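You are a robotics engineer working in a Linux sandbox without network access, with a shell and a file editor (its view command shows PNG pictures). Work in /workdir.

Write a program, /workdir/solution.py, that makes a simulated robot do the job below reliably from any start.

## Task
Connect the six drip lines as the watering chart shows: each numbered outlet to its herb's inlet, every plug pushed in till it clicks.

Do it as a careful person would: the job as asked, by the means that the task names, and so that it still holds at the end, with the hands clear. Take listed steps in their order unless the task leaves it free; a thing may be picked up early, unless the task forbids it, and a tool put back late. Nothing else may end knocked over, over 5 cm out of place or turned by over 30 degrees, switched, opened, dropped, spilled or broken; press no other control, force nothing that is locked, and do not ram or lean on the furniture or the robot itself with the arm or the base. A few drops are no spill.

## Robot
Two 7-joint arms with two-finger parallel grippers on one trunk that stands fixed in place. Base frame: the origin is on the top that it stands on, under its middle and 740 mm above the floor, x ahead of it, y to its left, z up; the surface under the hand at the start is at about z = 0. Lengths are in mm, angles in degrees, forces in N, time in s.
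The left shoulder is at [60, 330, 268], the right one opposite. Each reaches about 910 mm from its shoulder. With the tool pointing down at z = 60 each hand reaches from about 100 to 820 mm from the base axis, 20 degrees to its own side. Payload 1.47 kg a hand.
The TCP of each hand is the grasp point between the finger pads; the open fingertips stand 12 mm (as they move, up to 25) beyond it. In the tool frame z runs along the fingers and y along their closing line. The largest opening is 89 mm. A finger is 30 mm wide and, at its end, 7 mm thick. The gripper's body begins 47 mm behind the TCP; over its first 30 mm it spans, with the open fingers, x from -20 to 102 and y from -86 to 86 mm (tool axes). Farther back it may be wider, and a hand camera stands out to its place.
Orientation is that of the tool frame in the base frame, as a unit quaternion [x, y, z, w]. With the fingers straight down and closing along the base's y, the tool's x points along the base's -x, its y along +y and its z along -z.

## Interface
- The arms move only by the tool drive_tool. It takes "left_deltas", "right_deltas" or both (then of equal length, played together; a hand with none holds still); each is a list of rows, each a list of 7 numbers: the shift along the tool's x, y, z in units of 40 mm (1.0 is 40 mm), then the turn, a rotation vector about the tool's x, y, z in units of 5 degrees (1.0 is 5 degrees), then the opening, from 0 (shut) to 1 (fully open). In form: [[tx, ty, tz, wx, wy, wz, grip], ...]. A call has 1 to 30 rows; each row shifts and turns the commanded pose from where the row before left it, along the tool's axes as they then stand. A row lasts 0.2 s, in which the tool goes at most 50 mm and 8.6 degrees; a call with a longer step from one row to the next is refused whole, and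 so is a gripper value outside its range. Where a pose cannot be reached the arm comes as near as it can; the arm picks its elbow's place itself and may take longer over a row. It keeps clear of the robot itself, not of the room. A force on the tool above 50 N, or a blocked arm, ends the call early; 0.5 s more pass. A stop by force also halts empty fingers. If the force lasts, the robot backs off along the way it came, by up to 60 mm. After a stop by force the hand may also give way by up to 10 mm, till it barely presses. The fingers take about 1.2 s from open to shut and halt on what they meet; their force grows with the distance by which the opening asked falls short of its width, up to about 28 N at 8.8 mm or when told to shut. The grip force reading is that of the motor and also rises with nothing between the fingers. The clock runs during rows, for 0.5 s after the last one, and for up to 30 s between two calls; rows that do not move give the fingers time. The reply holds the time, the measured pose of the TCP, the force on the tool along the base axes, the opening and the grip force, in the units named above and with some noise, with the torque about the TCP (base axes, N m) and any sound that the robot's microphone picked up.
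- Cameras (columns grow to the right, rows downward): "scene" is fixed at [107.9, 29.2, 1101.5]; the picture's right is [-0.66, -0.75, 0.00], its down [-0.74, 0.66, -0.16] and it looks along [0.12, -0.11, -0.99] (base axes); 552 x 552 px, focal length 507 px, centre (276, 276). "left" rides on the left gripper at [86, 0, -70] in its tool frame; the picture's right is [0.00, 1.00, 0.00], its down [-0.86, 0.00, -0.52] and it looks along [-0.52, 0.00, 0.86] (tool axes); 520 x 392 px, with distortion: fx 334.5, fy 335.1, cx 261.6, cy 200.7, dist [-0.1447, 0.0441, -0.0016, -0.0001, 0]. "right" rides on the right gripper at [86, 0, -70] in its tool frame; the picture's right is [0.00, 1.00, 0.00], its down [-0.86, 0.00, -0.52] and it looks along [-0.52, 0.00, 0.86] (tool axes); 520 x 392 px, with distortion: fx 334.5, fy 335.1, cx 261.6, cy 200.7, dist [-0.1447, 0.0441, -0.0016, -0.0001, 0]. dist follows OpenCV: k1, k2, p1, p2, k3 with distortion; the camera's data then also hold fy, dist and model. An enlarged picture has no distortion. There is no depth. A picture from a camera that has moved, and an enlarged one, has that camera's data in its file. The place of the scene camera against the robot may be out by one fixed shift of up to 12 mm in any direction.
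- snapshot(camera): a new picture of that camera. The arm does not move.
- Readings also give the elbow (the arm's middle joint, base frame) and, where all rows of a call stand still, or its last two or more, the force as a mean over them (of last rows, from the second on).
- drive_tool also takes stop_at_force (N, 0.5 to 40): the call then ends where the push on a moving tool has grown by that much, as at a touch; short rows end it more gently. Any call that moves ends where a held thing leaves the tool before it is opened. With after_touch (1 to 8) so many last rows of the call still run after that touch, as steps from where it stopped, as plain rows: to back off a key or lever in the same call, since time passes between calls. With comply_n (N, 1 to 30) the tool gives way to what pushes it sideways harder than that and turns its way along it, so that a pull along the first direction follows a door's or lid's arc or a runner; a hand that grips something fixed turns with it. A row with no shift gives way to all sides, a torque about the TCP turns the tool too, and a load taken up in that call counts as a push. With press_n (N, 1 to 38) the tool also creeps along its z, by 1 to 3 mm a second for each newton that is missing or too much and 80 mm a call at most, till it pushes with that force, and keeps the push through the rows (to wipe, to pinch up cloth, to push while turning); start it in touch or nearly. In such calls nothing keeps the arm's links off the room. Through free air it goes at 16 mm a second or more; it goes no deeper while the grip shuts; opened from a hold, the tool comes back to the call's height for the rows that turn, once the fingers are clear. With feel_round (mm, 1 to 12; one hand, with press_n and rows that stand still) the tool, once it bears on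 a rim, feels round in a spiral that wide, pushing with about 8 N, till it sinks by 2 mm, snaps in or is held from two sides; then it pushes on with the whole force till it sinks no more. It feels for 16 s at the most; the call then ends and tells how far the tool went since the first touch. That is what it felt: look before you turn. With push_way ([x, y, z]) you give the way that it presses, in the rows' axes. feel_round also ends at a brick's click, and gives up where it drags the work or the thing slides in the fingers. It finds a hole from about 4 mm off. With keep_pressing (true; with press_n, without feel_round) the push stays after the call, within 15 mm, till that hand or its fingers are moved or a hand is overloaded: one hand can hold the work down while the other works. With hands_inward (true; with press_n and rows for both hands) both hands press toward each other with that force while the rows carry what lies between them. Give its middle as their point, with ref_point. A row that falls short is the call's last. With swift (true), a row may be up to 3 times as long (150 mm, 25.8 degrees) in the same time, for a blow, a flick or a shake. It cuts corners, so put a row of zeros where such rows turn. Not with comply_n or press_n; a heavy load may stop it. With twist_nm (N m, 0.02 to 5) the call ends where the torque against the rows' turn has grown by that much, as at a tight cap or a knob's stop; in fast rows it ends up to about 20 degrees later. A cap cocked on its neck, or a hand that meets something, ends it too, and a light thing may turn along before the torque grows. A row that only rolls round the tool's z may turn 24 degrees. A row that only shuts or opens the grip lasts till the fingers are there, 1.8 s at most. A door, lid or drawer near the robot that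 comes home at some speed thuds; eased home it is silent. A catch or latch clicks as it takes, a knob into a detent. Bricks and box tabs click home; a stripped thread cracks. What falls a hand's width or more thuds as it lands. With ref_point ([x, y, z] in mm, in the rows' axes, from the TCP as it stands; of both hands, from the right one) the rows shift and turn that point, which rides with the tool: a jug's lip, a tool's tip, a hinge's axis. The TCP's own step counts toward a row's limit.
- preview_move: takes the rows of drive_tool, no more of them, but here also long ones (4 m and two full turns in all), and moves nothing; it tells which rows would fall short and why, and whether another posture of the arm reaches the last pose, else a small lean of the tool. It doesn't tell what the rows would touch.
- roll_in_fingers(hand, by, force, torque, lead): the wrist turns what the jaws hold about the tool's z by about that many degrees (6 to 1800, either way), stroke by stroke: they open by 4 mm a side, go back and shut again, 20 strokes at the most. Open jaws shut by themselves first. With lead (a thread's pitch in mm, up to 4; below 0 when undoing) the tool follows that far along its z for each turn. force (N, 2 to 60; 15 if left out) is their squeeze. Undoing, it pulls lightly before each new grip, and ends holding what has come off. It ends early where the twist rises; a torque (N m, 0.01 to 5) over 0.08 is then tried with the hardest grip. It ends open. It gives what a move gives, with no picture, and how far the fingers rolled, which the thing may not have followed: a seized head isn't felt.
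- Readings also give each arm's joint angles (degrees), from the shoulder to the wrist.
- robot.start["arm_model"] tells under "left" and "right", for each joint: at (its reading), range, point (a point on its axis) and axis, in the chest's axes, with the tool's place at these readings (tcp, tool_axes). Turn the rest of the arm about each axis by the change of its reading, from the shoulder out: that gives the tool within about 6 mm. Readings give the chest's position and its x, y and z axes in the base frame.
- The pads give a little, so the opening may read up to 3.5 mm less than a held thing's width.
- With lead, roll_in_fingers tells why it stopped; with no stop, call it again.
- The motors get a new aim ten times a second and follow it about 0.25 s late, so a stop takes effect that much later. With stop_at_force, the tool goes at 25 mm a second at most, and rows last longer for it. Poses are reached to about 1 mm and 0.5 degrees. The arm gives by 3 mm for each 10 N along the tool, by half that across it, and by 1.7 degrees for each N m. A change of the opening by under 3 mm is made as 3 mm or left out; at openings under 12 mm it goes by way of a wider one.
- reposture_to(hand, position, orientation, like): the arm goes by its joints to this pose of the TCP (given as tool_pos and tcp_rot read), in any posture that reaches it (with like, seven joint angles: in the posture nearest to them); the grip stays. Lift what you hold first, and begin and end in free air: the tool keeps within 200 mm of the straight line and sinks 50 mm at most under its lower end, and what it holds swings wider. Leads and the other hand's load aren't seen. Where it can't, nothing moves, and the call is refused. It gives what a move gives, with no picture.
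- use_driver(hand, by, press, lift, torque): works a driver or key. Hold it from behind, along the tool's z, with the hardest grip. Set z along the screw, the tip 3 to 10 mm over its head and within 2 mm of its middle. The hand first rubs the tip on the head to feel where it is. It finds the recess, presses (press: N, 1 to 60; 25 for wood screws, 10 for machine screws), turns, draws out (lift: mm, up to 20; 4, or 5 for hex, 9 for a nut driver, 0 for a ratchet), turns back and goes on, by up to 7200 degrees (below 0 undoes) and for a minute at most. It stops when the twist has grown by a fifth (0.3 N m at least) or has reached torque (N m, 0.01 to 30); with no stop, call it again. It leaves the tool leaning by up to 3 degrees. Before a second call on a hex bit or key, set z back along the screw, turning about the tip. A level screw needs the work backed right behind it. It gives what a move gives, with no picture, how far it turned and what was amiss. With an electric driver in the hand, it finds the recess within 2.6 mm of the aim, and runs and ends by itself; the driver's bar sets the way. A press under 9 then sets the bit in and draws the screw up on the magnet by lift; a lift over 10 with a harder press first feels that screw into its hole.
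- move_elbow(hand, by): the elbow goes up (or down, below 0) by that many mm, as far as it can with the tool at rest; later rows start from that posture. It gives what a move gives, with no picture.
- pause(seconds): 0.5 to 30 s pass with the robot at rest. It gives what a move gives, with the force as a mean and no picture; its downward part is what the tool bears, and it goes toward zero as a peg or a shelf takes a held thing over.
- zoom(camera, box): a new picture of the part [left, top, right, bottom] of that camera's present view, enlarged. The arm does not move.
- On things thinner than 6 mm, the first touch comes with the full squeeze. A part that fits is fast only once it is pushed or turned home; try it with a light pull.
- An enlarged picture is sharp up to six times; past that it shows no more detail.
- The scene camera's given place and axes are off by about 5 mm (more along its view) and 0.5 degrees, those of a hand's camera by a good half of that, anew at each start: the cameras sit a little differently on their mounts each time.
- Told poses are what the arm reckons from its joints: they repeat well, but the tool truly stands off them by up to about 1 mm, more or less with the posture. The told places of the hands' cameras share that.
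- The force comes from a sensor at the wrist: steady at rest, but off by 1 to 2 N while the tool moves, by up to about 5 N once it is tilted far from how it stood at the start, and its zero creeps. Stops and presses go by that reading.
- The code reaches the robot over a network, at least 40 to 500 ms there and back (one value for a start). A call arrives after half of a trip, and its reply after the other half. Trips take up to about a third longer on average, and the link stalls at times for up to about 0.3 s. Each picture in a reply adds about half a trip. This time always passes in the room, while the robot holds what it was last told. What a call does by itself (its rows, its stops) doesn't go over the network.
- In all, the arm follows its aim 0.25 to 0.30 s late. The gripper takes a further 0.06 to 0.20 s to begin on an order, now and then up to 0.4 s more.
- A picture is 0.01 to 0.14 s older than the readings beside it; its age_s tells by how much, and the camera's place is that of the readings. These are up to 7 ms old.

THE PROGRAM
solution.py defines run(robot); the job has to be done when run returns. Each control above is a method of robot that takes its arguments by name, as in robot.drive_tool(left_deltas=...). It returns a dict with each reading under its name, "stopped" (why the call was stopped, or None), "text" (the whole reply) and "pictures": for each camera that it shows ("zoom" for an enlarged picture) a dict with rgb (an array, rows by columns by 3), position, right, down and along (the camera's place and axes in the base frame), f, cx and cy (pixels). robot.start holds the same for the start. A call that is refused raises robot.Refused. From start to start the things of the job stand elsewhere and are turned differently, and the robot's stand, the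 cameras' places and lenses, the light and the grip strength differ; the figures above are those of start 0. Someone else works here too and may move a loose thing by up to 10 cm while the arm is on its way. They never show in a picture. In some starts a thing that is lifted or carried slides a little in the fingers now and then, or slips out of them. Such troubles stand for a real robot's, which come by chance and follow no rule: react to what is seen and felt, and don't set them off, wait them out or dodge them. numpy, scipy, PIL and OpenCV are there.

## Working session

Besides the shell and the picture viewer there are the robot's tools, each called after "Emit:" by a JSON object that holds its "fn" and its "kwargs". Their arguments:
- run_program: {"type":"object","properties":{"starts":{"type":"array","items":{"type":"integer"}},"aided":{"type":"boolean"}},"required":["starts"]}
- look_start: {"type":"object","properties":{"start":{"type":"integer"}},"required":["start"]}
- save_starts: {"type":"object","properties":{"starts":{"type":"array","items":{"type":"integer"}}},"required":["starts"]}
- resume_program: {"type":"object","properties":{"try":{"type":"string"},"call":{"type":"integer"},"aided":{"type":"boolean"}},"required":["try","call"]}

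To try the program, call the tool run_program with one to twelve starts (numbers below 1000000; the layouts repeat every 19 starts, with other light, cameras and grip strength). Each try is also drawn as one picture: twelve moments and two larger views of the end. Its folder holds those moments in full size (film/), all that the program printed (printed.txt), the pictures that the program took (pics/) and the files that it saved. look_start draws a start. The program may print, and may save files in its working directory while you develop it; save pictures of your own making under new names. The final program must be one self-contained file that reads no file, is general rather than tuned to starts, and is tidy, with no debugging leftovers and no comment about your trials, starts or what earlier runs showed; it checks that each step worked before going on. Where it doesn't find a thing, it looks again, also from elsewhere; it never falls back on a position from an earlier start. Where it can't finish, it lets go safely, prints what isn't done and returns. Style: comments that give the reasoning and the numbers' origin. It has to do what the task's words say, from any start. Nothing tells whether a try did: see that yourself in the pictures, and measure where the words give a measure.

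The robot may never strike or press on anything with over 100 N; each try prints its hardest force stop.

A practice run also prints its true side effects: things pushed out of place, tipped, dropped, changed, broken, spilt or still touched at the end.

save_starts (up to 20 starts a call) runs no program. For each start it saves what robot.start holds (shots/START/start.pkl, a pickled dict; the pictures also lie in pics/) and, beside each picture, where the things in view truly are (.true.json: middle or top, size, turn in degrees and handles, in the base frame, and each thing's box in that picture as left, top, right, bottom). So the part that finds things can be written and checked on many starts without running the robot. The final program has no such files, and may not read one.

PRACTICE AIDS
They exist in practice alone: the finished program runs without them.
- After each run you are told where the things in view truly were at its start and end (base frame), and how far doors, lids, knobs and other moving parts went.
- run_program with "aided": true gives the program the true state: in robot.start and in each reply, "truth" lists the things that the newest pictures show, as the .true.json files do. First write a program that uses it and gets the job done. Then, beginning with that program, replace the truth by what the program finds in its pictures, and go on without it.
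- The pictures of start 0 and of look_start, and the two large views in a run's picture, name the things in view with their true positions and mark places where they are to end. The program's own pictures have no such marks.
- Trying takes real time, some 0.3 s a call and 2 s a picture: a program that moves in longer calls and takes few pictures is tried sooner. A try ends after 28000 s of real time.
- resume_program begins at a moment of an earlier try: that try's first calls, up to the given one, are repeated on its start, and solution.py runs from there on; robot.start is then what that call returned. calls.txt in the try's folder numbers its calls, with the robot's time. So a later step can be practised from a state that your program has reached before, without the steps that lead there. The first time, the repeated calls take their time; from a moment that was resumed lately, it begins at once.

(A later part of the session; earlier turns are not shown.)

```bash
cd /workdir && cat src/a_head.py src/b_geom.py src/c_motion.py
```

```text
import contextlib
import itertools
from dataclasses import dataclass, replace

import cv2
import numpy as np
from scipy import ndimage
from scipy.optimize import linear_sum_assignment
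from scipy.spatial.transform import Rotation

UP = np.array([0.0, 0.0, 1.0])

# The gripper (data sheet, and its outline as the hand camera sees it; tool axes).
FULL_OPENING = 88.8
FINGER_REACH = 25.0        # from the TCP to the tips when nearly shut
HEEL = np.array([14.4, 0.0, FINGER_REACH])         # the tips' corner on the camera's side
HAND_CORNERS = np.array([  # what stands out when nearly shut: tips, knuckles, camera, a box in front
    [x, y * side, z] for side in (1, -1) for x, y, z in
    ((-15, 17, 25), (15, 17, 25), (-20, 62, -50), (20, 62, -50), (110, 25, -60), (-55, 15, -77))])
FINGER_EDGES = np.array([  # of one open finger: pad's far side, pad's end, tip, back
    [[-14.4, 44.4, 7.0], [-14.4, 44.4, -16.0]],
    [[-10.0, 44.4, 10.7], [11.0, 44.4, 10.7]],
    [[13.2, 47.5, 12.6], [13.2, 51.5, 12.6]],
    [[13.2, 53.4, 9.0], [13.2, 53.4, -2.0]]])

# The arms (from their joint model). The keys tell whether the wrist is folded under.
WRIST = 247.0              # from the TCP back to the wrist
REACH = {False: (208, 715), True: (120, 555)}      # of the wrist from the arm's foot, hand low
# The middle of the last joint's working range. The outer inlets need it past its stop at -175
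# degrees; within 400 mm of its foot the arm makes up for that by swinging its elbow.
MID_TWIST = {False: -48, True: 0}
PARKED = {False: np.array([17, -54, -20, 138, -16, 94, -86]), True: np.array([46, -30, -40, 120, 161, -83, 102])}
HALF_FOLDED = np.array([25, -50, -25, 135, 75, 0, 0])      # wrist straight, hand about level
LANE, LANE_HEIGHT = 240.0, 200.0                   # hands travel so far before the feet and so high

# A plug, measured in close pictures: a hexagonal body, a nose before it, a boot behind.
BODY_HALF = 13.0
BODY_RADIUS = 8.08         # to a corner; 14 mm across the flats
NOSE = 12.0
BOOT, BOOT_RADIUS = 10.0, 4.5
LINE_RADIUS = 3.0
HUES = {"red": 357, "orange": 18, "yellow": 49, "green": 132, "blue": 222}
COLOURS = (*HUES, "white")

# A socket: a dark hole with a thin white rim, inside a brass ring (radii).
RIM, RING_INNER, RING_OUTER = 3.6, 5.7, 8.2

# How a plug is held. The hand leans back, or the box on its front would meet the plants before
# the plug is home. It leans no more than that, since the fingers' heels stand on the mat and
# their pads must still reach below the body's widest edge. The body stands 8 mm proud of them.
TILT = 7.0
PLAY = 4.8                                         # by so much the fingers open wider than the body
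MAT = 2.0                                          # the mat's thickness
LYING = MAT + 7.0                                  # height of a lying plug's axis
CARRY = 62.0                                       # and of a carried one: above the seated plugs
LINE_OPENING = 13.0
CROWDED = 0.06                                     # share of the ground under a finger that may be taken

# Plugging in.
STAGING = 70.0             # so far short of its seat a held plug can be turned freely
STAND_OFF = 14.0           # from here the camera sees the whole ring above the nose
CATCH = 8.7                # how deep the nose is when it bears on the catch with 10 N
HARDEST_PUSH = 40.0        # N; plugs take up to about 35, and the arm stops at 50
GIVE = np.array([0.5, 0.2, 0.2])                   # mm per N that the arm yields, along the base's axes


class Setback(Exception):
    """A step did not work. The job looks again and tries another way."""


# ---------------------------------------------------------------- geometry

def unit(v):
    v = np.asarray(v, float)
    return v / np.maximum(np.linalg.norm(v, axis=-1, keepdims=True), 1e-9)


def heading(yaw):
    """The level direction at an angle from the base's x."""
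    return np.array([np.cos(np.radians(yaw)), np.sin(np.radians(yaw)), 0.0])


def yaw_of(v):
    return float(np.degrees(np.arctan2(v[1], v[0])))


def wrap(angle):
    return (angle + 180.0) % 360.0 - 180.0


def at_height(p, z):
    return np.array([p[0], p[1], z], float)


def about_z(angle):
    return Rotation.from_euler("z", angle, degrees=True).as_matrix()


def attitude(yaw, tilt=0.0, roll=0.0):
    """Tool axes with the fingers down and the camera looking along yaw.

    Tilt swings the fingertips forward, roll swings them to the left.
    """
    turn = Rotation.from_euler("ZXY", [yaw, roll, -tilt], degrees=True)
    return turn.as_matrix() @ np.diag([-1.0, 1.0, -1.0])


def turn_between(a, b):
    """Rotation vector in degrees, in the axes a, that turns a into b."""
    return Rotation.from_matrix(a.T @ b).as_rotvec(degrees=True)


def between(start, end, step, turn):
    """Poses along the straight way from start (left out) to end."""
    (p, a), (q, b) = start, end
    w = turn_between(a, b)
    n = int(np.ceil(max(np.linalg.norm(q - p) / step, np.linalg.norm(w) / turn, 1)))
    return [(p + (q - p) * t, a @ Rotation.from_rotvec(w * t, degrees=True).as_matrix())
            for t in np.arange(1, n + 1) / n]


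def sample(image, uv):
    """Bilinear values of an image at pixel places of any shape (..., 2)."""
    rows = np.ascontiguousarray(uv, np.float32).reshape(len(uv), -1, 2)
    values = [cv2.remap(image, rows[i:i + 30000], None, cv2.INTER_LINEAR, borderMode=cv2.BORDER_REPLICATE)
              for i in range(0, len(rows), 30000)]      # OpenCV takes under 2^15 rows at once
    return np.concatenate(values).reshape(uv.shape[:-1] + image.shape[2:])


class View:
    """A picture together with the camera that took it."""

    def __init__(self, picture, shift=0.0):
        self.rgb = np.asarray(picture["rgb"], np.float32)
        self.eye = np.asarray(picture["position"], float) + shift
        self.axes = np.array([picture[k] for k in ("right", "down", "along")], float).T
        self.focal = np.array([picture["f"], picture.get("fy", picture["f"])], float)
        self.centre = np.array([picture["cx"], picture["cy"]], float)
        self.dist = np.asarray(picture.get("dist", np.zeros(5)), float)
        self.size = np.array(self.rgb.shape[1::-1])

    def project(self, points):
        c = (np.asarray(points, float) - self.eye) @ self.axes
        # The lens polynomial folds back far outside the picture, hence the clip.
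        n = np.clip(c[..., :2] / np.maximum(c[..., 2:], 1.0), -1.5, 1.5)
        if self.dist.any():
            k1, k2, p1, p2, k3 = self.dist
            x, y = n[..., 0], n[..., 1]
            r = x * x + y * y
            n = np.stack([x * k + 2 * p1 * x * y + p2 * (r + 2 * x * x),
                          y * k + 2 * p2 * x * y + p1 * (r + 2 * y * y)], -1)
        return n * self.focal + self.centre

    def sees(self, points, margin=1.0):
        uv = self.project(points)
        return ((uv >= margin) & (uv <= self.size - 1 - margin)).all(-1)

    def aside(self, point):
        """How many pixels to the side of the picture's middle a point lies."""
        return abs(self.project(point)[0] - self.centre[0])

    def onto(self, point, z):
        """Where the line of sight through a point meets the height z."""
        return self.eye + (point - self.eye) * (z - self.eye[2]) / (point[2] - self.eye[2])

    def colours(self, points):
        return sample(self.rgb, self.project(points))


# ------------------------------------------------------------------ motion

class Link:
    """The robot, its newest readings and what it has heard, shared by both hands."""

    def __init__(self, robot):
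        self.robot = robot
        self.state = dict(robot.start)
        self.sounds = ""

    def call(self, control, **arguments):
        try:
            reply = getattr(self.robot, control)(**arguments)
        except self.robot.Refused as refusal:
            raise Setback(f"{control} was refused: {refusal}") from None
        if "left_tool_pos" in reply:
            self.state = reply
        self.sounds += str(reply.get("heard") or "")
        if reply.get('heard'): print('heard', reply['heard'])  #DBG
        return reply


class Hand:
    """One arm with its gripper and camera, driven in base coordinates.

    With the wrist in its usual posture the elbow cannot bend enough for plugs
    near the arm's foot. With the wrist folded under it can, but the reach is
    shorter. So the posture is chosen anew for each plug.
    """

    def __init__(self, link, name):
        self.link, self.name = link, name
        self.side = 1 if name == "left" else -1
        start = link.robot.start
        self.model = start["arm_model"][name]
        self.chest = np.array(start["chest position"]), np.array(start["chest axes"]).T
        self.foot = at_height(self.chest[0] + self.chest[1] @ self.model["point"][0], 0)
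        self.parking = self.pose_at(PARKED[False])
        self.asked = self.opening
        self.mount_error = np.zeros(3)
        # The camera's model in the tool's frame, to aim pictures before they are taken.
        self.camera = self.snapshot()
        position, axes = self.pose
        self.camera.eye = (self.camera.eye - position) @ axes
        self.camera.axes = axes.T @ self.camera.axes

    def reading(self, name):
        return np.array(self.link.state[f"{self.name}_{name}"], float)

    @property
    def position(self):
        return self.reading("tool_pos")

    @property
    def axes(self):
        return Rotation.from_quat(self.reading("tcp_rot")).as_matrix()

    @property
    def pose(self):
        return self.position, self.axes

    @property
    def joints(self):
        return self.reading("joint angles")

    @property
    def opening(self):
        return float(self.reading("opening"))

    @property
    def force(self):
        return self.reading("ft_force")

    @property
    def folded(self):
        return bool(abs(self.joints[4]) > 90 and self.joints[5] < 0)

    def rows(self, way):
        grip = float(np.clip(self.asked / FULL_OPENING, 0, 1))
        return [np.round([*((q - p) @ a / 40), *(turn_between(a, b) / 5), grip], 6).tolist()
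                for (p, a), (q, b) in zip(way, way[1:])]

    def drive(self, *poses, step=35.0, turn=8.0, rest=0, **options):
        """Go straight through poses in rows of at most step and turn. True unless stopped."""
        way = [self.pose]
        for pose in poses:
            way += between(way[-1], pose, step, turn)
        rows = self.rows(way + way[-1:] * rest)
        for i in range(0, len(rows), 30):
            if self.link.call("drive_tool", **{f"{self.name}_deltas": rows[i:i + 30]}, **options)["stopped"]:
                return False
        return True

    def reaches(self, *poses):
        way = [self.pose]
        for pose in poses:
            way += self.sweep(way[-1], pose)
        reply = self.link.call("preview_move", **{f"{self.name}_deltas": self.rows(way)})
        if "fall short" in reply["text"]: print(reply["text"], self.joints)  #DBG
        return "fall short" not in reply["text"]

    def shift(self, by, **options):
        return self.drive((self.position + by, self.axes), **options)

    def is_at(self, pose, slack=1):
        return (np.linalg.norm(pose[0] - self.position) < 4 * slack
                and np.linalg.norm(turn_between(self.axes, pose[1])) < 2 * slack)

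    def move(self, *poses, slack=1, **options):
        """Like drive, but the last pose has to be reached; the arm gets a second go at it."""
        if self.drive(*poses, **options) and not self.is_at(poses[-1]):
            self.drive(poses[-1], **options)
        if not self.is_at(poses[-1], slack):
            raise Setback(self.link.state["stopped"] or f"the {self.name} arm fell short")

    def set_opening(self, opening):
        self.asked = opening
        return self.drive(rest=1)

    def arm_line(self, pose):
        """From the arm's foot to under its wrist."""
        return at_height(pose[0] - WRIST * pose[1][:, 2] - self.foot, 0)

    def twist(self, pose, folded, near=None):
        """The last joint's angle at a pose with the elbow up, counted within half a turn of near.

        With that joint at 0 the camera looks toward the arm's foot, or about away
        from it if the wrist is folded.
        """
        near = MID_TWIST[folded] if near is None else near
        yaw = yaw_of(pose[1][:, 1]) - 90 - yaw_of(self.arm_line(pose))
        return near + wrap(self.side * yaw + (20 if folded else -180) - near)

    def turning(self, start, goal, folded, twist=None):
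        """The change of yaw from start to goal, taken the way round that keeps the last joint off its stop."""
        return (wrap(yaw_of(self.arm_line(goal)) - yaw_of(self.arm_line(start)))
                + self.side * (self.twist(goal, folded) - self.twist(start, folded, twist)))

    def sweep(self, start, goal, twist=None):
        """Poses that lead from start to goal, less than half a turn apart."""
        angle = self.turning(start, goal, self.folded, twist)
        parts = int(abs(angle) // 150) + 1
        return [(start[0] + (goal[0] - start[0]) * t, about_z(angle * t) @ start[1])
                for t in np.arange(1, parts) / parts] + [goal]

    def effort(self, start, goal, folded):
        """A cost for carrying something from start to goal in one posture; infinite if it is out of reach."""
        spans = [np.linalg.norm(self.arm_line(pose)) for pose in (start, goal)]
        twists = [self.twist(pose, folded) for pose in (start, goal)]
        near, far = REACH[folded]
        if not all(near < span < (far if abs(twist) < 170 else 400) for span, twist in zip(spans, twists)):
            return np.inf
        # The other arm stands in the way from about 200 mm beyond the middle, and round its foot.
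        if self.side * start[0][1] < -200 or np.linalg.norm(start[0] - self.foot * [1, -1, 1]) < 220:
            return np.inf
        # Looking at the start takes some more twist, and the hand must keep off the arm's own foot.
        outline = start[0] + HAND_CORNERS @ start[1].T - self.foot
        if abs(twists[0] - MID_TWIST[folded]) > 162 or np.linalg.norm(outline[:, :2], axis=1).min() < 72:
            return np.inf
        return abs(self.turning(start, goal, folded)) / 90 + spans[0] / 60 + spans[1] / 200 + folded

    def travel(self, goal):
        """Bring the empty hand about to a pose, by way of the free lane between the arms' feet and the rig."""
        if self.is_at(goal):
            return
        here, axes = self.pose
        height = max(LANE_HEIGHT, min(here[2], goal[0][2]))
        enter, leave = (np.array([self.foot[0] + LANE, here[1] + t * (goal[0][1] - here[1]), height])
                        for t in (0.15, 0.85))
        self.move((at_height(here, max(here[2], 100)), axes), (enter, axes),
                  *self.sweep((enter, axes), (leave, goal[1]), self.joints[6]), goal, step=45.0, slack=6)

    def pose_at(self, joints):
        position, axes = np.array(self.model["tcp"]), np.array(self.model["tool_axes"]).T
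        for i in reversed(range(7)):
            turn = Rotation.from_rotvec(unit(self.model["axis"][i]) * (joints[i] - self.model["at"][i]), True)
            position = turn.apply(position - self.model["point"][i]) + self.model["point"][i]
            axes = turn.as_matrix() @ axes
        return self.chest[0] + self.chest[1] @ position, self.chest[1] @ axes

    def hop(self, joints):
        """Go to a posture by joints, in stages so short that the hand cannot stray on its way."""
        stages = int(np.abs(joints - self.joints).max() // 50) + 1
        for stage in np.linspace(self.joints, joints, stages + 1)[1:]:
            position, axes = self.pose_at(stage)
            # The robot's search for a way is a matter of chance, so a refusal is not final.
            for _ in range(5):
                with contextlib.suppress(Setback):
                    self.link.call("reposture_to", hand=self.name, position=position.tolist(), like=stage.tolist(),
                                   orientation=Rotation.from_matrix(axes).as_quat().tolist())
                    break
            print('   hop', self.name, stage.round(), self.joints.round(), self.position.round(), _)  #DBG
            if not self.is_at((position, axes), 2):
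                raise Setback(f"the {self.name} arm did not change its posture")

    def settle(self, folded):
        """Take a known posture if the wrist has to be turned over or the elbow has wandered off.

        This is done high above the mat, where the swinging hand meets nothing.
        """
        if folded == self.folded and abs(self.joints[2]) < 90 and self.reading("elbow")[2] > 420:
            return
        print('settle', self.name, folded, self.joints, self.reading('elbow'))  #DBG
        self.travel(self.parking)
        if abs(self.joints[2]) > 90:
            # The shoulder has turned over. With the upper arm upright its first and third
            # joint are in line, and can be unwound against each other with the hand at rest.
            upright = PARKED[self.folded] * [1, 0, 1, 0, 1, 1, 1] + [0, 0, 0, 85, 0, 0, 0]
            wound = np.array([1, 0, -1, 0, 0, 0, 0])
            self.hop(upright + wound * ((self.joints - upright) @ wound) / 2)
            self.hop(upright)
        self.hop(PARKED[self.folded])
        if folded != self.folded:
            self.hop(HALF_FOLDED)
            self.hop(PARKED[folded])

    def pose_for_eye(self, eye, axes):
        """The tool pose that puts the camera at eye."""
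        return np.asarray(eye, float) - axes @ self.camera.eye, axes

    def snapshot(self):
        picture = self.link.call("snapshot", camera=self.name)["pictures"][self.name]
        return View(picture, self.axes @ self.mount_error)

    def zoom(self, points, around=0.0):
        """An enlarged picture of the points and of so many mm around them."""
        local = (np.reshape(points, (-1, 3)) - self.position) @ self.axes - self.mount_error
        size = self.camera.size
        uv = np.clip(self.camera.project(local), 0, size)
        rim = around * self.camera.focal / np.linalg.norm(local - self.camera.eye, axis=1).min()
        low, high = np.maximum(uv.min(0) - rim, 0), np.minimum(uv.max(0) + rim, size)
        span = size * np.clip(((high - low) / size).max(), 1 / 6, 1)
        corner = np.clip((low + high - span) / 2, 0, size - span)
        box = [int(round(v)) for v in (*corner, *(corner + span))]
        picture = self.link.call("zoom", camera=self.name, box=box)["pictures"]["zoom"]
        return View(picture, self.axes @ self.mount_error)
```

```bash
cd /workdir && cat src/f_plug.py src/g_work.py
```

```text
# ------------------------------------------------------------ plugs and lines

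@dataclass(eq=False)
class Plug:
    colour: str
    centre: np.ndarray
    axis: np.ndarray               # toward the nose
    roll: float = 0.0              # 0 with a flat side down
    clarity: float = 0.0           # how well the pictures bear this pose out

    @property
    def yaw(self):
        return yaw_of(self.axis)

    @property
    def pitch(self):
        return float(np.degrees(np.arcsin(self.axis[2])))

    @property
    def tip(self):
        return self.centre + (BODY_HALF + NOSE) * self.axis

    def is_near(self, other, within):
        return self.colour == other.colour and np.linalg.norm(self.centre - other.centre) < within

    def carried(self, before, after):
        """This plug after the tool that holds it went from one pose to another."""
        turn = after[1] @ before[1].T
        return replace(self, centre=after[0] + turn @ (self.centre - before[0]), axis=turn @ self.axis)


def disc(radius):
    return cv2.getStructuringElement(cv2.MORPH_ELLIPSE, (2 * radius + 1, 2 * radius + 1))


def balanced(rgb):
    """The picture without its colour cast, taking the mat, table and fingers as grey."""
    pixels = rgb.reshape(-1, 3)
    top = pixels.max(1)
    grey = pixels[(pixels.min(1) > 0.7 * top) & (top > 30) & (top < 245)]
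    return rgb / np.median(grey / grey.mean(1, keepdims=True), 0) if len(grey) else rgb


class Plan:
    """Pictures from one place, redrawn as seen from above in squares of 1 mm, with a mask for each colour.

    The boxes, from x = front on, are left out: the planters have nearly the orange line's colour.
    """

    def __init__(self, views, low, high, z, front):
        self.view, self.z = views[0], z
        self.corner = np.round(low[:2])
        x, y = np.meshgrid(np.arange(self.corner[0], high[0]), np.arange(self.corner[1], high[1]))
        self.points = np.stack([x, y, np.full_like(x, z)], -1)
        seen = np.array([view.sees(self.points) for view in views])
        self.seen = seen.any(0) & (x < self.view.onto(front * heading(0), z)[0])
        rgb = balanced(np.choose(seen.argmax(0)[..., None],
                                 [sample(blur(view.rgb, 0.6), view.project(self.points)) for view in views]))
        self.rgb = rgb  #DBG
        hue, purity, light = cv2.split(cv2.cvtColor(rgb, cv2.COLOR_RGB2HSV))
        nearest = np.argmin([np.abs(wrap(hue - h)) for h in HUES.values()], 0)
        chroma = purity * light
        vivid = (purity > 0.2) & (chroma > np.maximum(28, 0.4 * cv2.dilate(chroma, np.ones((5, 5)))))
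        masks = {}
        for i, colour in enumerate(HUES):
            mask = vivid & (nearest == i)
            # A glint bleaches a plug's top face: light gaps in a colour belong to it.
            closed = cv2.morphologyEx(np.uint8(mask), cv2.MORPH_CLOSE, np.ones((9, 9))) > 0
            masks[colour] = mask | (closed & ~vivid & (light > blur(light, 3)))
        self.masks = {colour: np.float32(mask & self.seen) for colour, mask in masks.items()}
        # White is what is narrow and clearly lighter than the ground around it. This mask is
        # graded, or a strip of light table would break up into pieces that look like plugs.
        pale = np.uint8(np.clip(rgb.min(2), 0, 255))
        ground = np.maximum(cv2.morphologyEx(blur(pale, 1.5), cv2.MORPH_OPEN, np.ones((25, 25))),
                            cv2.medianBlur(pale, 51))
        whiteness = np.interp((pale - ground) / np.maximum(255 - ground, 40), [0.18, 0.45], [0, 1])
        self.masks["white"] = np.float32(whiteness * (self.seen & (purity < 0.2) & ~np.any(list(masks.values()), 0)))
        self.taken = np.max(list(self.masks.values()), 0).round()

    def others(self, colour):
        return self.taken - self.masks[colour].round()

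    def at(self, image, points):
        return sample(image, points[..., :2] - self.corner)

    def share(self, mask, centres, axes, along, aside):
        """How much of a grid of points, laid out about each centre and axis, lies in the mask."""
        a, b = (np.ravel(v)[:, None] for v in np.meshgrid(along, aside))
        axes = np.reshape(axes, (-1, 1, 3))
        return self.at(mask, np.reshape(centres, (-1, 1, 3)) + a * axes + b * np.cross(UP, axes)).mean(1)

    def plugs(self, colour):
        """Thick pieces of one colour that end on one side and go on thinly on the other."""
        mask = self.masks[colour]
        thick = cv2.distanceTransform(np.uint8(mask.round()), cv2.DIST_L2, 3)
        spots = self.points[(thick > 5) & (thick < 13) & (thick > cv2.dilate(thick, np.ones((5, 5))) - 1)]
        if not len(spots):
            return []
        ways = np.array([heading(yaw) for yaw in range(0, 360, 8)])
        centres, axes = np.repeat(spots, len(ways), 0), np.tile(ways, (len(spots), 1))
        soft = blur(mask, 1.0)

        def share(along, aside):
            return self.share(soft, centres, axes, along, aside)

        fit = (share([-11, -6, 0, 6, 11], [-5.5, 0, 5.5]) + 0.5 * share([-17, -21, -25], [0]) - 0.5
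               - 0.6 * share([17, 21, 25], [-3, 0, 3]) - 0.4 * share([-17, -21, -25], [-7.5, 7.5])
               - 0.4 * share([-9, 0, 9], [-12, 12]))
        found = []
        while fit.max() > 0.5:
            best = fit.argmax()
            found.append(Plug(colour, centres[best], axes[best], clarity=float(fit[best])))
            fit[np.linalg.norm(centres - centres[best], axis=1) < 24] = 0
        return found

    def crowding(self, plug):
        """How much of the ground under the worse of the two fingers is taken."""
        own, others, along = self.masks[plug.colour].round(), self.others(plug.colour), np.arange(-22, 9, 1.5)
        centre, axis = self.view.onto(plug.centre, self.z), heading(plug.yaw)
        return float(max(self.share(others, centre, axis, along, side * np.arange(10.5, 16))[0]
                         + self.share(own, centre, axis, along, side * np.arange(14, 17))[0]
                         for side in (1, -1)))

    def cover(self, plug, length):
        """How far back from its tip, within that length, a plug is crossed by other lines; 0 if it is not."""
        back = np.arange(1, length)
        return back[self.at(self.others(plug.colour), plug.tip - back[:, None] * plug.axis) > 0.5].max(initial=0)

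    def holds_on_line(self, plug, start, farthest):
        """Where the fingers fit round a plug's line, not far along it from start: (place, way to start), best first."""
        own = self.masks[plug.colour].round()
        # Widened, so that the line can be followed under those that cross it.
        line = cv2.dilate(own, disc(5))
        reached = line * (np.linalg.norm(self.points[..., :2] - start[:2], axis=-1) < 6)
        distance = np.zeros_like(own)
        for _ in range(0, farthest + 20, 3):
            distance += 3 * (reached == 0)
            reached = line * cv2.dilate(reached, disc(3))
        # The fingers, 30 mm wide, have to come down behind the boot.
        behind = np.linalg.norm(self.points - plug.centre, axis=-1) > BODY_HALF + BOOT + 20
        spots = self.points[(blur(own, 1.5) > 0.85) & behind & (distance <= farthest)]
        if not len(spots):
            return []
        ways = np.array([heading(yaw) for yaw in range(0, 180, 6)])
        centres, axes = np.repeat(spots, len(ways), 0), np.tile(ways, (len(spots), 1))
        straight = self.share(blur(own, 1.5), centres, axes, np.arange(-15, 16, 3), [-1.5, 1.5])
        blocked = self.share(self.taken, centres, axes, np.arange(-18, 19, 3), np.outer([1, -1], [7, 11, 14.5]))
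        axes *= np.where(self.at(distance, centres + 9 * axes) > self.at(distance, centres - 9 * axes), -1, 1)[:, None]
        cost = self.at(distance, centres) / 200 - straight + 10 * blocked
        return [(centres[i], axes[i]) for i in np.argsort(cost) if straight[i] > 0.7 and blocked[i] < 0.01]


def prism(poses):
    """Corners (n, 2 ends, 6, 3) and face normals (n, 8, 3) of plug bodies at (x, y, z, yaw, pitch, roll)."""
    frames = Rotation.from_euler("ZYX", poses[:, 3:] * [1, -1, 1], degrees=True).as_matrix()
    angles = np.radians(np.arange(0, 360, 30))
    spokes = np.stack([0 * angles, np.cos(angles), np.sin(angles)], 1)
    ends = np.array([[-1.0, 0, 0], [1.0, 0, 0]])
    corners = BODY_HALF * ends[:, None] + BODY_RADIUS * spokes[::2]
    return (poses[:, None, None, :3] + np.einsum("nij,ekj->neki", frames, corners),
            np.einsum("nij,kj->nki", frames, np.vstack([spokes[1::2], ends])))


def edge_match(view, image, gap, tint, poses):
    """How well the edges of bodies at these poses lie on edges in the picture, with the tint inside."""
    k = np.arange(6)
    # Each of the 18 edges as its two corners and the two faces that meet in it.
    first, second = np.r_[k, k, k + 6], np.r_[k + 6, (k + 1) % 6, (k + 1) % 6 + 6]
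    face_a, face_b = np.r_[k, k, k], np.r_[(k - 1) % 6, 0 * k + 6, 0 * k + 7]
    corners, normals = prism(poses)
    corners = corners.reshape(-1, 12, 3)
    facing = (normals * unit(view.eye - corners[:, np.r_[k, 0, 6]])).sum(-1)
    # Faces fade out as they turn away, so that the score has no jumps.
    shown = np.clip(0.5 + 4 * facing, 0, 1)
    a, b = shown[:, face_a], shown[:, face_b]
    step, length = across(view, image, corners[:, first], corners[:, second], poses[:, None, :3], gap, 5)
    edge = np.maximum(a, b) * np.arcsinh(np.linalg.norm(step, axis=-1) / 10)
    outline = np.abs(a - b) * np.arcsinh(np.maximum(step @ tint, 0) / 10)
    return (length * (edge + outline)).sum(1) / (length * np.maximum(a, b)).sum(1)


def fit_plug(views, plug, spread):
    """The plug's pose in the pictures, sought within about spread (mm and degrees) of the given one."""
    tint = np.full(3, 1 / 3)
    if plug.colour in HUES:
        tint = unit(np.cos(np.radians(HUES[plug.colour] - np.array([0, 120, 240]))))
    guess, spread = np.array([*plug.centre, plug.yaw, plug.pitch, plug.roll]), np.array(spread, float)
    scales = [view.focal[0] / np.linalg.norm(plug.centre - view.eye) for view in views]
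    # The body looks the same every 60 degrees, so two rolls cover all where the roll is open.
    fits = [(guess + [0, 0, 0, 0, 0, roll], 0) for roll in (0, 30) if roll < 3 * spread[5]]
    # From blurred to sharp (mm).
    for gap, reach in ((1.4, 1.0), (0.6, 0.5), (0.22, 0.2)):
        images = [blur(view.rgb, max(0.8 * gap * scale, 0.6)) for view, scale in zip(views, scales)]

        def score(poses):
            match = [edge_match(view, image, max(gap * scale, 0.8), tint, poses)
                     for view, image, scale in zip(views, images, scales)]
            off = np.abs(poses - guess) / spread
            # A blurred picture says little about depth and pitch: there the guess counts for more.
            return np.mean(match, 0) - 0.02 * gap ** 2 * (off[:, :5] ** 2).sum(1) - np.maximum(off - 3, 0).sum(1)

        fits = [search(score, pose, spread * reach, rounds=6, count=240) for pose, _ in fits]
        if reach == 1.0:
            fits.append((guess, 0))    # in case that the blurred picture misled
    pose, clarity = max(fits, key=lambda fit: fit[1])
    axis = np.cos(np.radians(pose[4])) * heading(pose[3]) + np.sin(np.radians(pose[4])) * UP
    return replace(plug, centre=pose[:3], axis=axis, roll=(pose[5] + 30) % 60 - 30, clarity=clarity)


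# ----------------------------------------------------------- handling one plug

@dataclass(frozen=True)
class Grip:
    """A way to take a plug: how far the hand is turned against it, and how far it leans back.

    Only the plain one serves to plug in. The others get a plug away from a box, an arm's foot
    or a neighbour. Turned by a quarter, the fingers stand on the boot and the nose and take
    the body by its ends, so that they need no free ground at all.
    """
    turn: int = 0
    tilt: float = TILT

    @property
    def by_ends(self):
        return self.turn % 180 != 0

    @property
    def widths(self):
        """The least and the most that the body measures between the fingers."""
        return (2 * BODY_HALF, 2 * BODY_HALF) if self.by_ends else (14.0, 2 * BODY_RADIUS)

    def holds(self, hand):
        return self.widths[0] - 1.5 < hand.opening < self.widths[1] + 1.5

    def pose(self, centre, yaw, pitch=0.0, lean=0.0):
        """The tool pose with the body's middle there. From the heels to that middle the tips rise by 3 mm."""
        heel = np.array([-3 / np.tan(np.radians(self.tilt)), 0, BOOT_RADIUS - 3 if self.by_ends else -6.7])
        axes = Rotation.from_euler("ZY", [yaw, -pitch], True).as_matrix() @ attitude(self.turn, self.tilt, lean)
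        return centre - axes @ (HEEL - heel @ attitude(0, self.tilt)), axes


PLAIN = Grip()
GRIPS = [Grip(turn, tilt) for turn in (0, 180, 90, -90) for tilt in (TILT, 16, 25)]


def is_clear(pose, face, plants=23):
    """Whether the hand keeps off the sockets' face, the plugs in it, and the plants so much farther back."""
    x, _, z = (pose[0] + HAND_CORNERS @ pose[1].T - face).T
    # The boxes end 70 mm above the sockets. Only the fingertips fit between seated plugs.
    return bool((x < np.select([z > 70, (z < 20) & (HAND_CORNERS[:, 2] < 0)], [plants, -45], -1)).all())


def has_room(pose, socket):
    """Whether the hand is clear before that socket. No plants grow on the outlets' box."""
    return is_clear(pose, socket.centre, 50) if socket.is_outlet else is_clear(pose, socket.centre)


def raised(pose, by):
    return pose[0] + by * UP, pose[1]


def look_pose(hand, point, yaw):
    """The camera nearly above a point and clear of the fingers, so that the ground on both sides shows."""
    return hand.pose_for_eye(point - 60 * heading(yaw) + 170 * UP, attitude(yaw, 3))


def examine(hand, plug, overview, front):
    """Find a plug again from close by, as it may lie up on other lines or have been moved: (plug, view)."""
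    view = hand.zoom(plug.centre, 60)
    found = []
    for z in LYING + np.arange(0, 50, 10):
        expected = overview.onto(plug.centre, z)
        for seen in Plan([view], expected - 70, expected + 70, z, front).plugs(plug.colour):
            off = np.linalg.norm(seen.centre - expected)
            if off < 30:
                found.append((seen.clarity - off / 200 - z / 400, seen))
    if not found:
        raise Setback(f"the {plug.colour} plug is not where it was seen")
    return fit_plug([view], max(found, key=lambda entry: entry[0])[1], [2, 2, 3, 5, 6, 12]), view


def reach_down(hand, pose):
    """Set the open fingers firmly down at a pose, unless they land on something above it."""
    hand.move(raised(pose, 18), step=10, stop_at_force=8)
    # The moving arm's own sway can pass for a touch, so an early stop gets a second go.
    for _ in range(2):
        hand.drive(raised(pose, -3), step=2.5, stop_at_force=4)
        print('   down', hand.position - pose[0], hand.force, bool(hand.link.state['stopped']))  #DBG
        if hand.position[2] < pose[0][2] + 2.5:
            # About 6 N, or a plug that rolls as it is squeezed would lift the hand off itself.
            hand.shift(-2 * UP)
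            return
    raise Setback("the fingers came down on something else")


def pick(hand, grip, plug, above, onward):
    """Take a plug by its body, to go on through those poses. Gives the plug as it was last seen."""
    # Close to an arm's foot the hand has to lean away from it.
    for lean in np.sign(heading(plug.yaw + grip.turn)[1]) * np.array([0, 3, 6]):
        pose = grip.pose(plug.centre, plug.yaw, 0, lean)
        if hand.reaches(pose, raised(pose, CARRY), *onward):
            break
    else:
        raise Setback(f"the {hand.name} arm cannot take the {plug.colour} plug where it has to go")
    # A second, lower view gives the height: the plug may be lying on another line.
    hand.move(raised(pose, 32), stop_at_force=8)
    plug = fit_plug([above, hand.zoom(plug.centre, 28)], plug, [2, 2, 3, 3, 5, 12])
    print('pick', plug.centre, 'yaw %.1f pitch %.1f roll %.1f clarity %.2f lean %d' % (plug.yaw, plug.pitch, plug.roll, plug.clarity, lean), hand.joints, TRUE(hand, plug))  #DBG
    if plug.clarity < 1.6:
        raise Setback(f"the {plug.colour} plug does not show clearly")
    pitch = np.clip(plug.pitch, -20 if grip == PLAIN else -8, 8)
    reach_down(hand, grip.pose(plug.centre, plug.yaw, pitch, lean))
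    hand.set_opening(0)
    print('shut', hand.opening, hand.force, hand.position[2], hand.link.state['stopped'])  #DBG
    if not grip.holds(hand):
        raise Setback(f"the fingers missed the {plug.colour} plug")
    return plug


def lay_down(hand, pose, height):
    """Put a plug down with the tool at that pose, or on the way there if its line holds it back."""
    here, axes = hand.pose
    # The hand rises at a slant, to get out from under what may hang above the plug.
    aloft = at_height(here + 0.3 * (pose[0] - here), max(here[2], pose[0][2] + height)), axes
    hand.drive(raised(hand.pose, 5), aloft, *hand.sweep(aloft, raised(pose, height)), step=10, stop_at_force=5)
    hand.drive((at_height(hand.position, pose[0][2]), hand.axes), step=4, stop_at_force=4)
    print('laid', hand.position - pose[0], hand.opening)  #DBG
    let_go(hand)


def let_go(hand):
    """Open just enough to pass the neighbours, and rise clear."""
    hand.set_opening(max(hand.opening, 2 * BODY_RADIUS) + PLAY if hand.asked < 10 else hand.asked)
    hand.shift(-50 * hand.axes[:, 2], step=15)


class Hold:
    """A plug in the plain grip."""

    def __init__(self, hand, plug):
        self.hand, self.pose, self.width = hand, hand.pose, hand.opening
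        position, axes = self.pose
        # Closing, the pads centre the plug and turn it along themselves.
        flatten = np.eye(3) - np.outer(axes[:, 1], axes[:, 1])
        self.seen = replace(plug, centre=position + flatten @ (plug.centre - position),
                            axis=unit(flatten @ plug.axis))

    @property
    def plug(self):
        return self.seen.carried(self.pose, self.hand.pose)

    def check(self):
        if not PLAIN.holds(self.hand):
            raise Setback(f"the {self.seen.colour} plug has slipped out of the fingers")

    def facing(self, socket, depth):
        """The tool pose with the plug level and its nose so deep in a socket (below 0: before it)."""
        position, axes = self.pose
        along, tip = self.seen.axis @ axes, (self.seen.tip - position) @ axes
        yaw, tilt = socket.yaw - np.degrees(np.arcsin(along[1])), np.degrees(np.arctan2(along[2], -along[0]))
        # If need be, the hand leans back a little more; the plug then swivels in the pads as it goes in.
        for extra in (0, 2, 4):
            wanted = attitude(yaw, tilt + extra)
            if has_room((socket.centre + NOSE * socket.axis - wanted @ tip, wanted), socket):
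                break
        return socket.centre + depth * socket.axis - wanted @ tip, wanted

    def before(self, socket):
        """The pose at carrying height from which a socket is approached."""
        return raised(self.facing(socket, NOSE - STAGING), CARRY - socket.centre[2])

    def carry(self, *poses, **options):
        self.hand.move(*poses, step=20, turn=6, **options)
        self.check()

    def measure(self, view):
        """See how the plug lies in the fingers by now. Gives how far its tip is from where it was thought."""
        before = self.plug
        # The opening tells the roll but for its sign; the pads give by 0.25 mm.
        roll = np.degrees(np.arccos(np.clip((self.hand.opening + 0.25) / (2 * BODY_RADIUS), 0.866, 1)))
        guess = replace(before, roll=30.0 if roll > 20 else 0.0)
        # One picture leaves the distance open. So the height is taken to be what it was,
        # unless the plug has rolled on a pad, which changes the opening.
        ahead, up = (1, 2) if abs(self.hand.opening - self.width) > 1 else (3, 0.35)
        self.seen = fit_plug([view], guess, [ahead, 0.4, up, 1, 5, 5])
        self.pose, self.width = self.hand.pose, self.hand.opening
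        p = self.seen; print('in hand', p.centre - before.centre, 'tip', p.tip - before.tip, 'yaw %.1f pitch %.1f roll %.1f clarity %.2f opening %.1f' % (p.yaw - before.yaw, p.pitch - before.pitch, p.roll, p.clarity, self.hand.opening), TRUE(self.hand, p))  #DBG
        return np.linalg.norm(self.seen.tip - before.tip)

    def depth(self, socket):
        return float((self.plug.tip - socket.centre) @ socket.axis)

    def ease(self, rest):
        """Give way till the hand feels about that force, so that nothing springs as the fingers open."""
        for _ in range(3):
            load = self.hand.force - rest
            if np.linalg.norm(load) < 5:
                break
            self.hand.shift(load * GIVE, step=5)

    def correct(self, farther):
        """A touch has shown the plug to be so much farther forward: move it along the camera's line of sight."""
        sight = self.seen.tip - self.pose[0] - self.pose[1] @ self.hand.camera.eye
        self.seen = replace(self.seen, centre=self.seen.centre + sight * farther / (sight @ self.seen.axis))
        print('corrected %.1f' % farther)  #DBG

    def push_home(self, socket, rest):
        """Push harder step by step till the plug clicks, or till it bears on something too early."""
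        hand, axis = self.hand, socket.axis
        axes = self.facing(socket, 0)[1]
        for _ in range(18):
            load, depth = hand.force - rest, self.depth(socket)
            push = -load @ axis
            print('   push %.1f' % depth, load, turn_between(axes, hand.axes), self.plug.tip - socket.centre)  #DBG
            # The plug may slide back through the fingers, which brings the hand up to the boxes.
            if "snap" in hand.link.sounds or push > HARDEST_PUSH or not has_room((hand.position - axis, axes), socket):
                break
            if push > 10 and depth < CATCH - 2.5:
                self.correct((CATCH if depth > 2.5 else 0) - depth)
                break
            # Under load the arm bends sideways too; steer so that the push stays straight.
            if not hand.drive((hand.position + 2.5 * axis + (load + push * axis) * GIVE, axes), step=2):
                break
        return "snap" in hand.link.sounds

    def aim(self, socket):
        """Hold the plug just before the socket, and find both in one picture: the camera's errors then cancel."""
        hand = self.hand
        for _ in range(3):
            # From above, so that a line before the socket is laid down and not pushed into it.
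            position, axes = self.facing(socket, -STAND_OFF)
            self.carry((at_height(position, hand.position[2]), axes), (position, axes))
            view = hand.zoom([self.plug.centre - BODY_HALF * socket.axis, socket.centre], 13)
            hole, clarity = fit_ring([view], socket.centre, socket.axis, 0.8)
            print('ring', hole - socket.centre, 'clarity %.2f' % clarity, hand.joints)  #DBG
            if clarity > 1.4 and np.linalg.norm(hole - socket.centre) < 12:
                socket.centre = hole
            if self.measure(view) < 2.5:
                break
        if self.seen.clarity < 1.2 or not has_room(self.facing(socket, NOSE), socket):
            raise Setback(f"the {self.seen.colour} plug sits badly in the fingers")

    def insert(self, socket, by_feel):
        """Push the plug in. True if it clicked; if not, it is drawn back."""
        hand, axis = self.hand, socket.axis
        self.aim(socket)
        rest = hand.force
        hand.link.sounds = hand.link.sounds.replace("snap", "")
        self.carry(self.facing(socket, -6))
        hand.drive(self.facing(socket, 5), step=2, stop_at_force=10)
        print('entered %.1f' % self.depth(socket), self.plug.tip - socket.centre, hand.force, bool(hand.link.state['stopped']))  #DBG
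        if by_feel:
            hand.drive(rest=2, press_n=10, feel_round=4, push_way=(axis @ hand.axes).tolist())
            print('felt %.1f' % self.depth(socket), self.plug.tip - socket.centre, hand.force, hand.link.state['stopped'])  #DBG
        clicked = self.push_home(socket, rest)
        # A light push is left, since a pull of 5 N may undo the plug.
        self.ease(rest - 3 * axis)
        print('clicked', clicked, 'depth %.1f' % self.depth(socket), self.plug.tip - socket.centre, hand.force - rest)  #DBG
        if not clicked:
            hand.shift(-(STAND_OFF + self.depth(socket)) * axis, step=4)
        return clicked


def is_seated(socket, view):
    """Whether the picture shows the socket's plug with its body against the face."""
    plug = fit_plug([view], Plug(socket.colour, socket.seat, socket.axis), [2.5, 1.2, 1.2, 1, 1, 12])
    print('seated?', socket.name, socket.colour, plug.centre - socket.seat, 'clarity %.2f' % plug.clarity)  #DBG
    return plug.clarity > 1.5 and abs((plug.centre - socket.seat) @ socket.axis) < NOSE / 2
```

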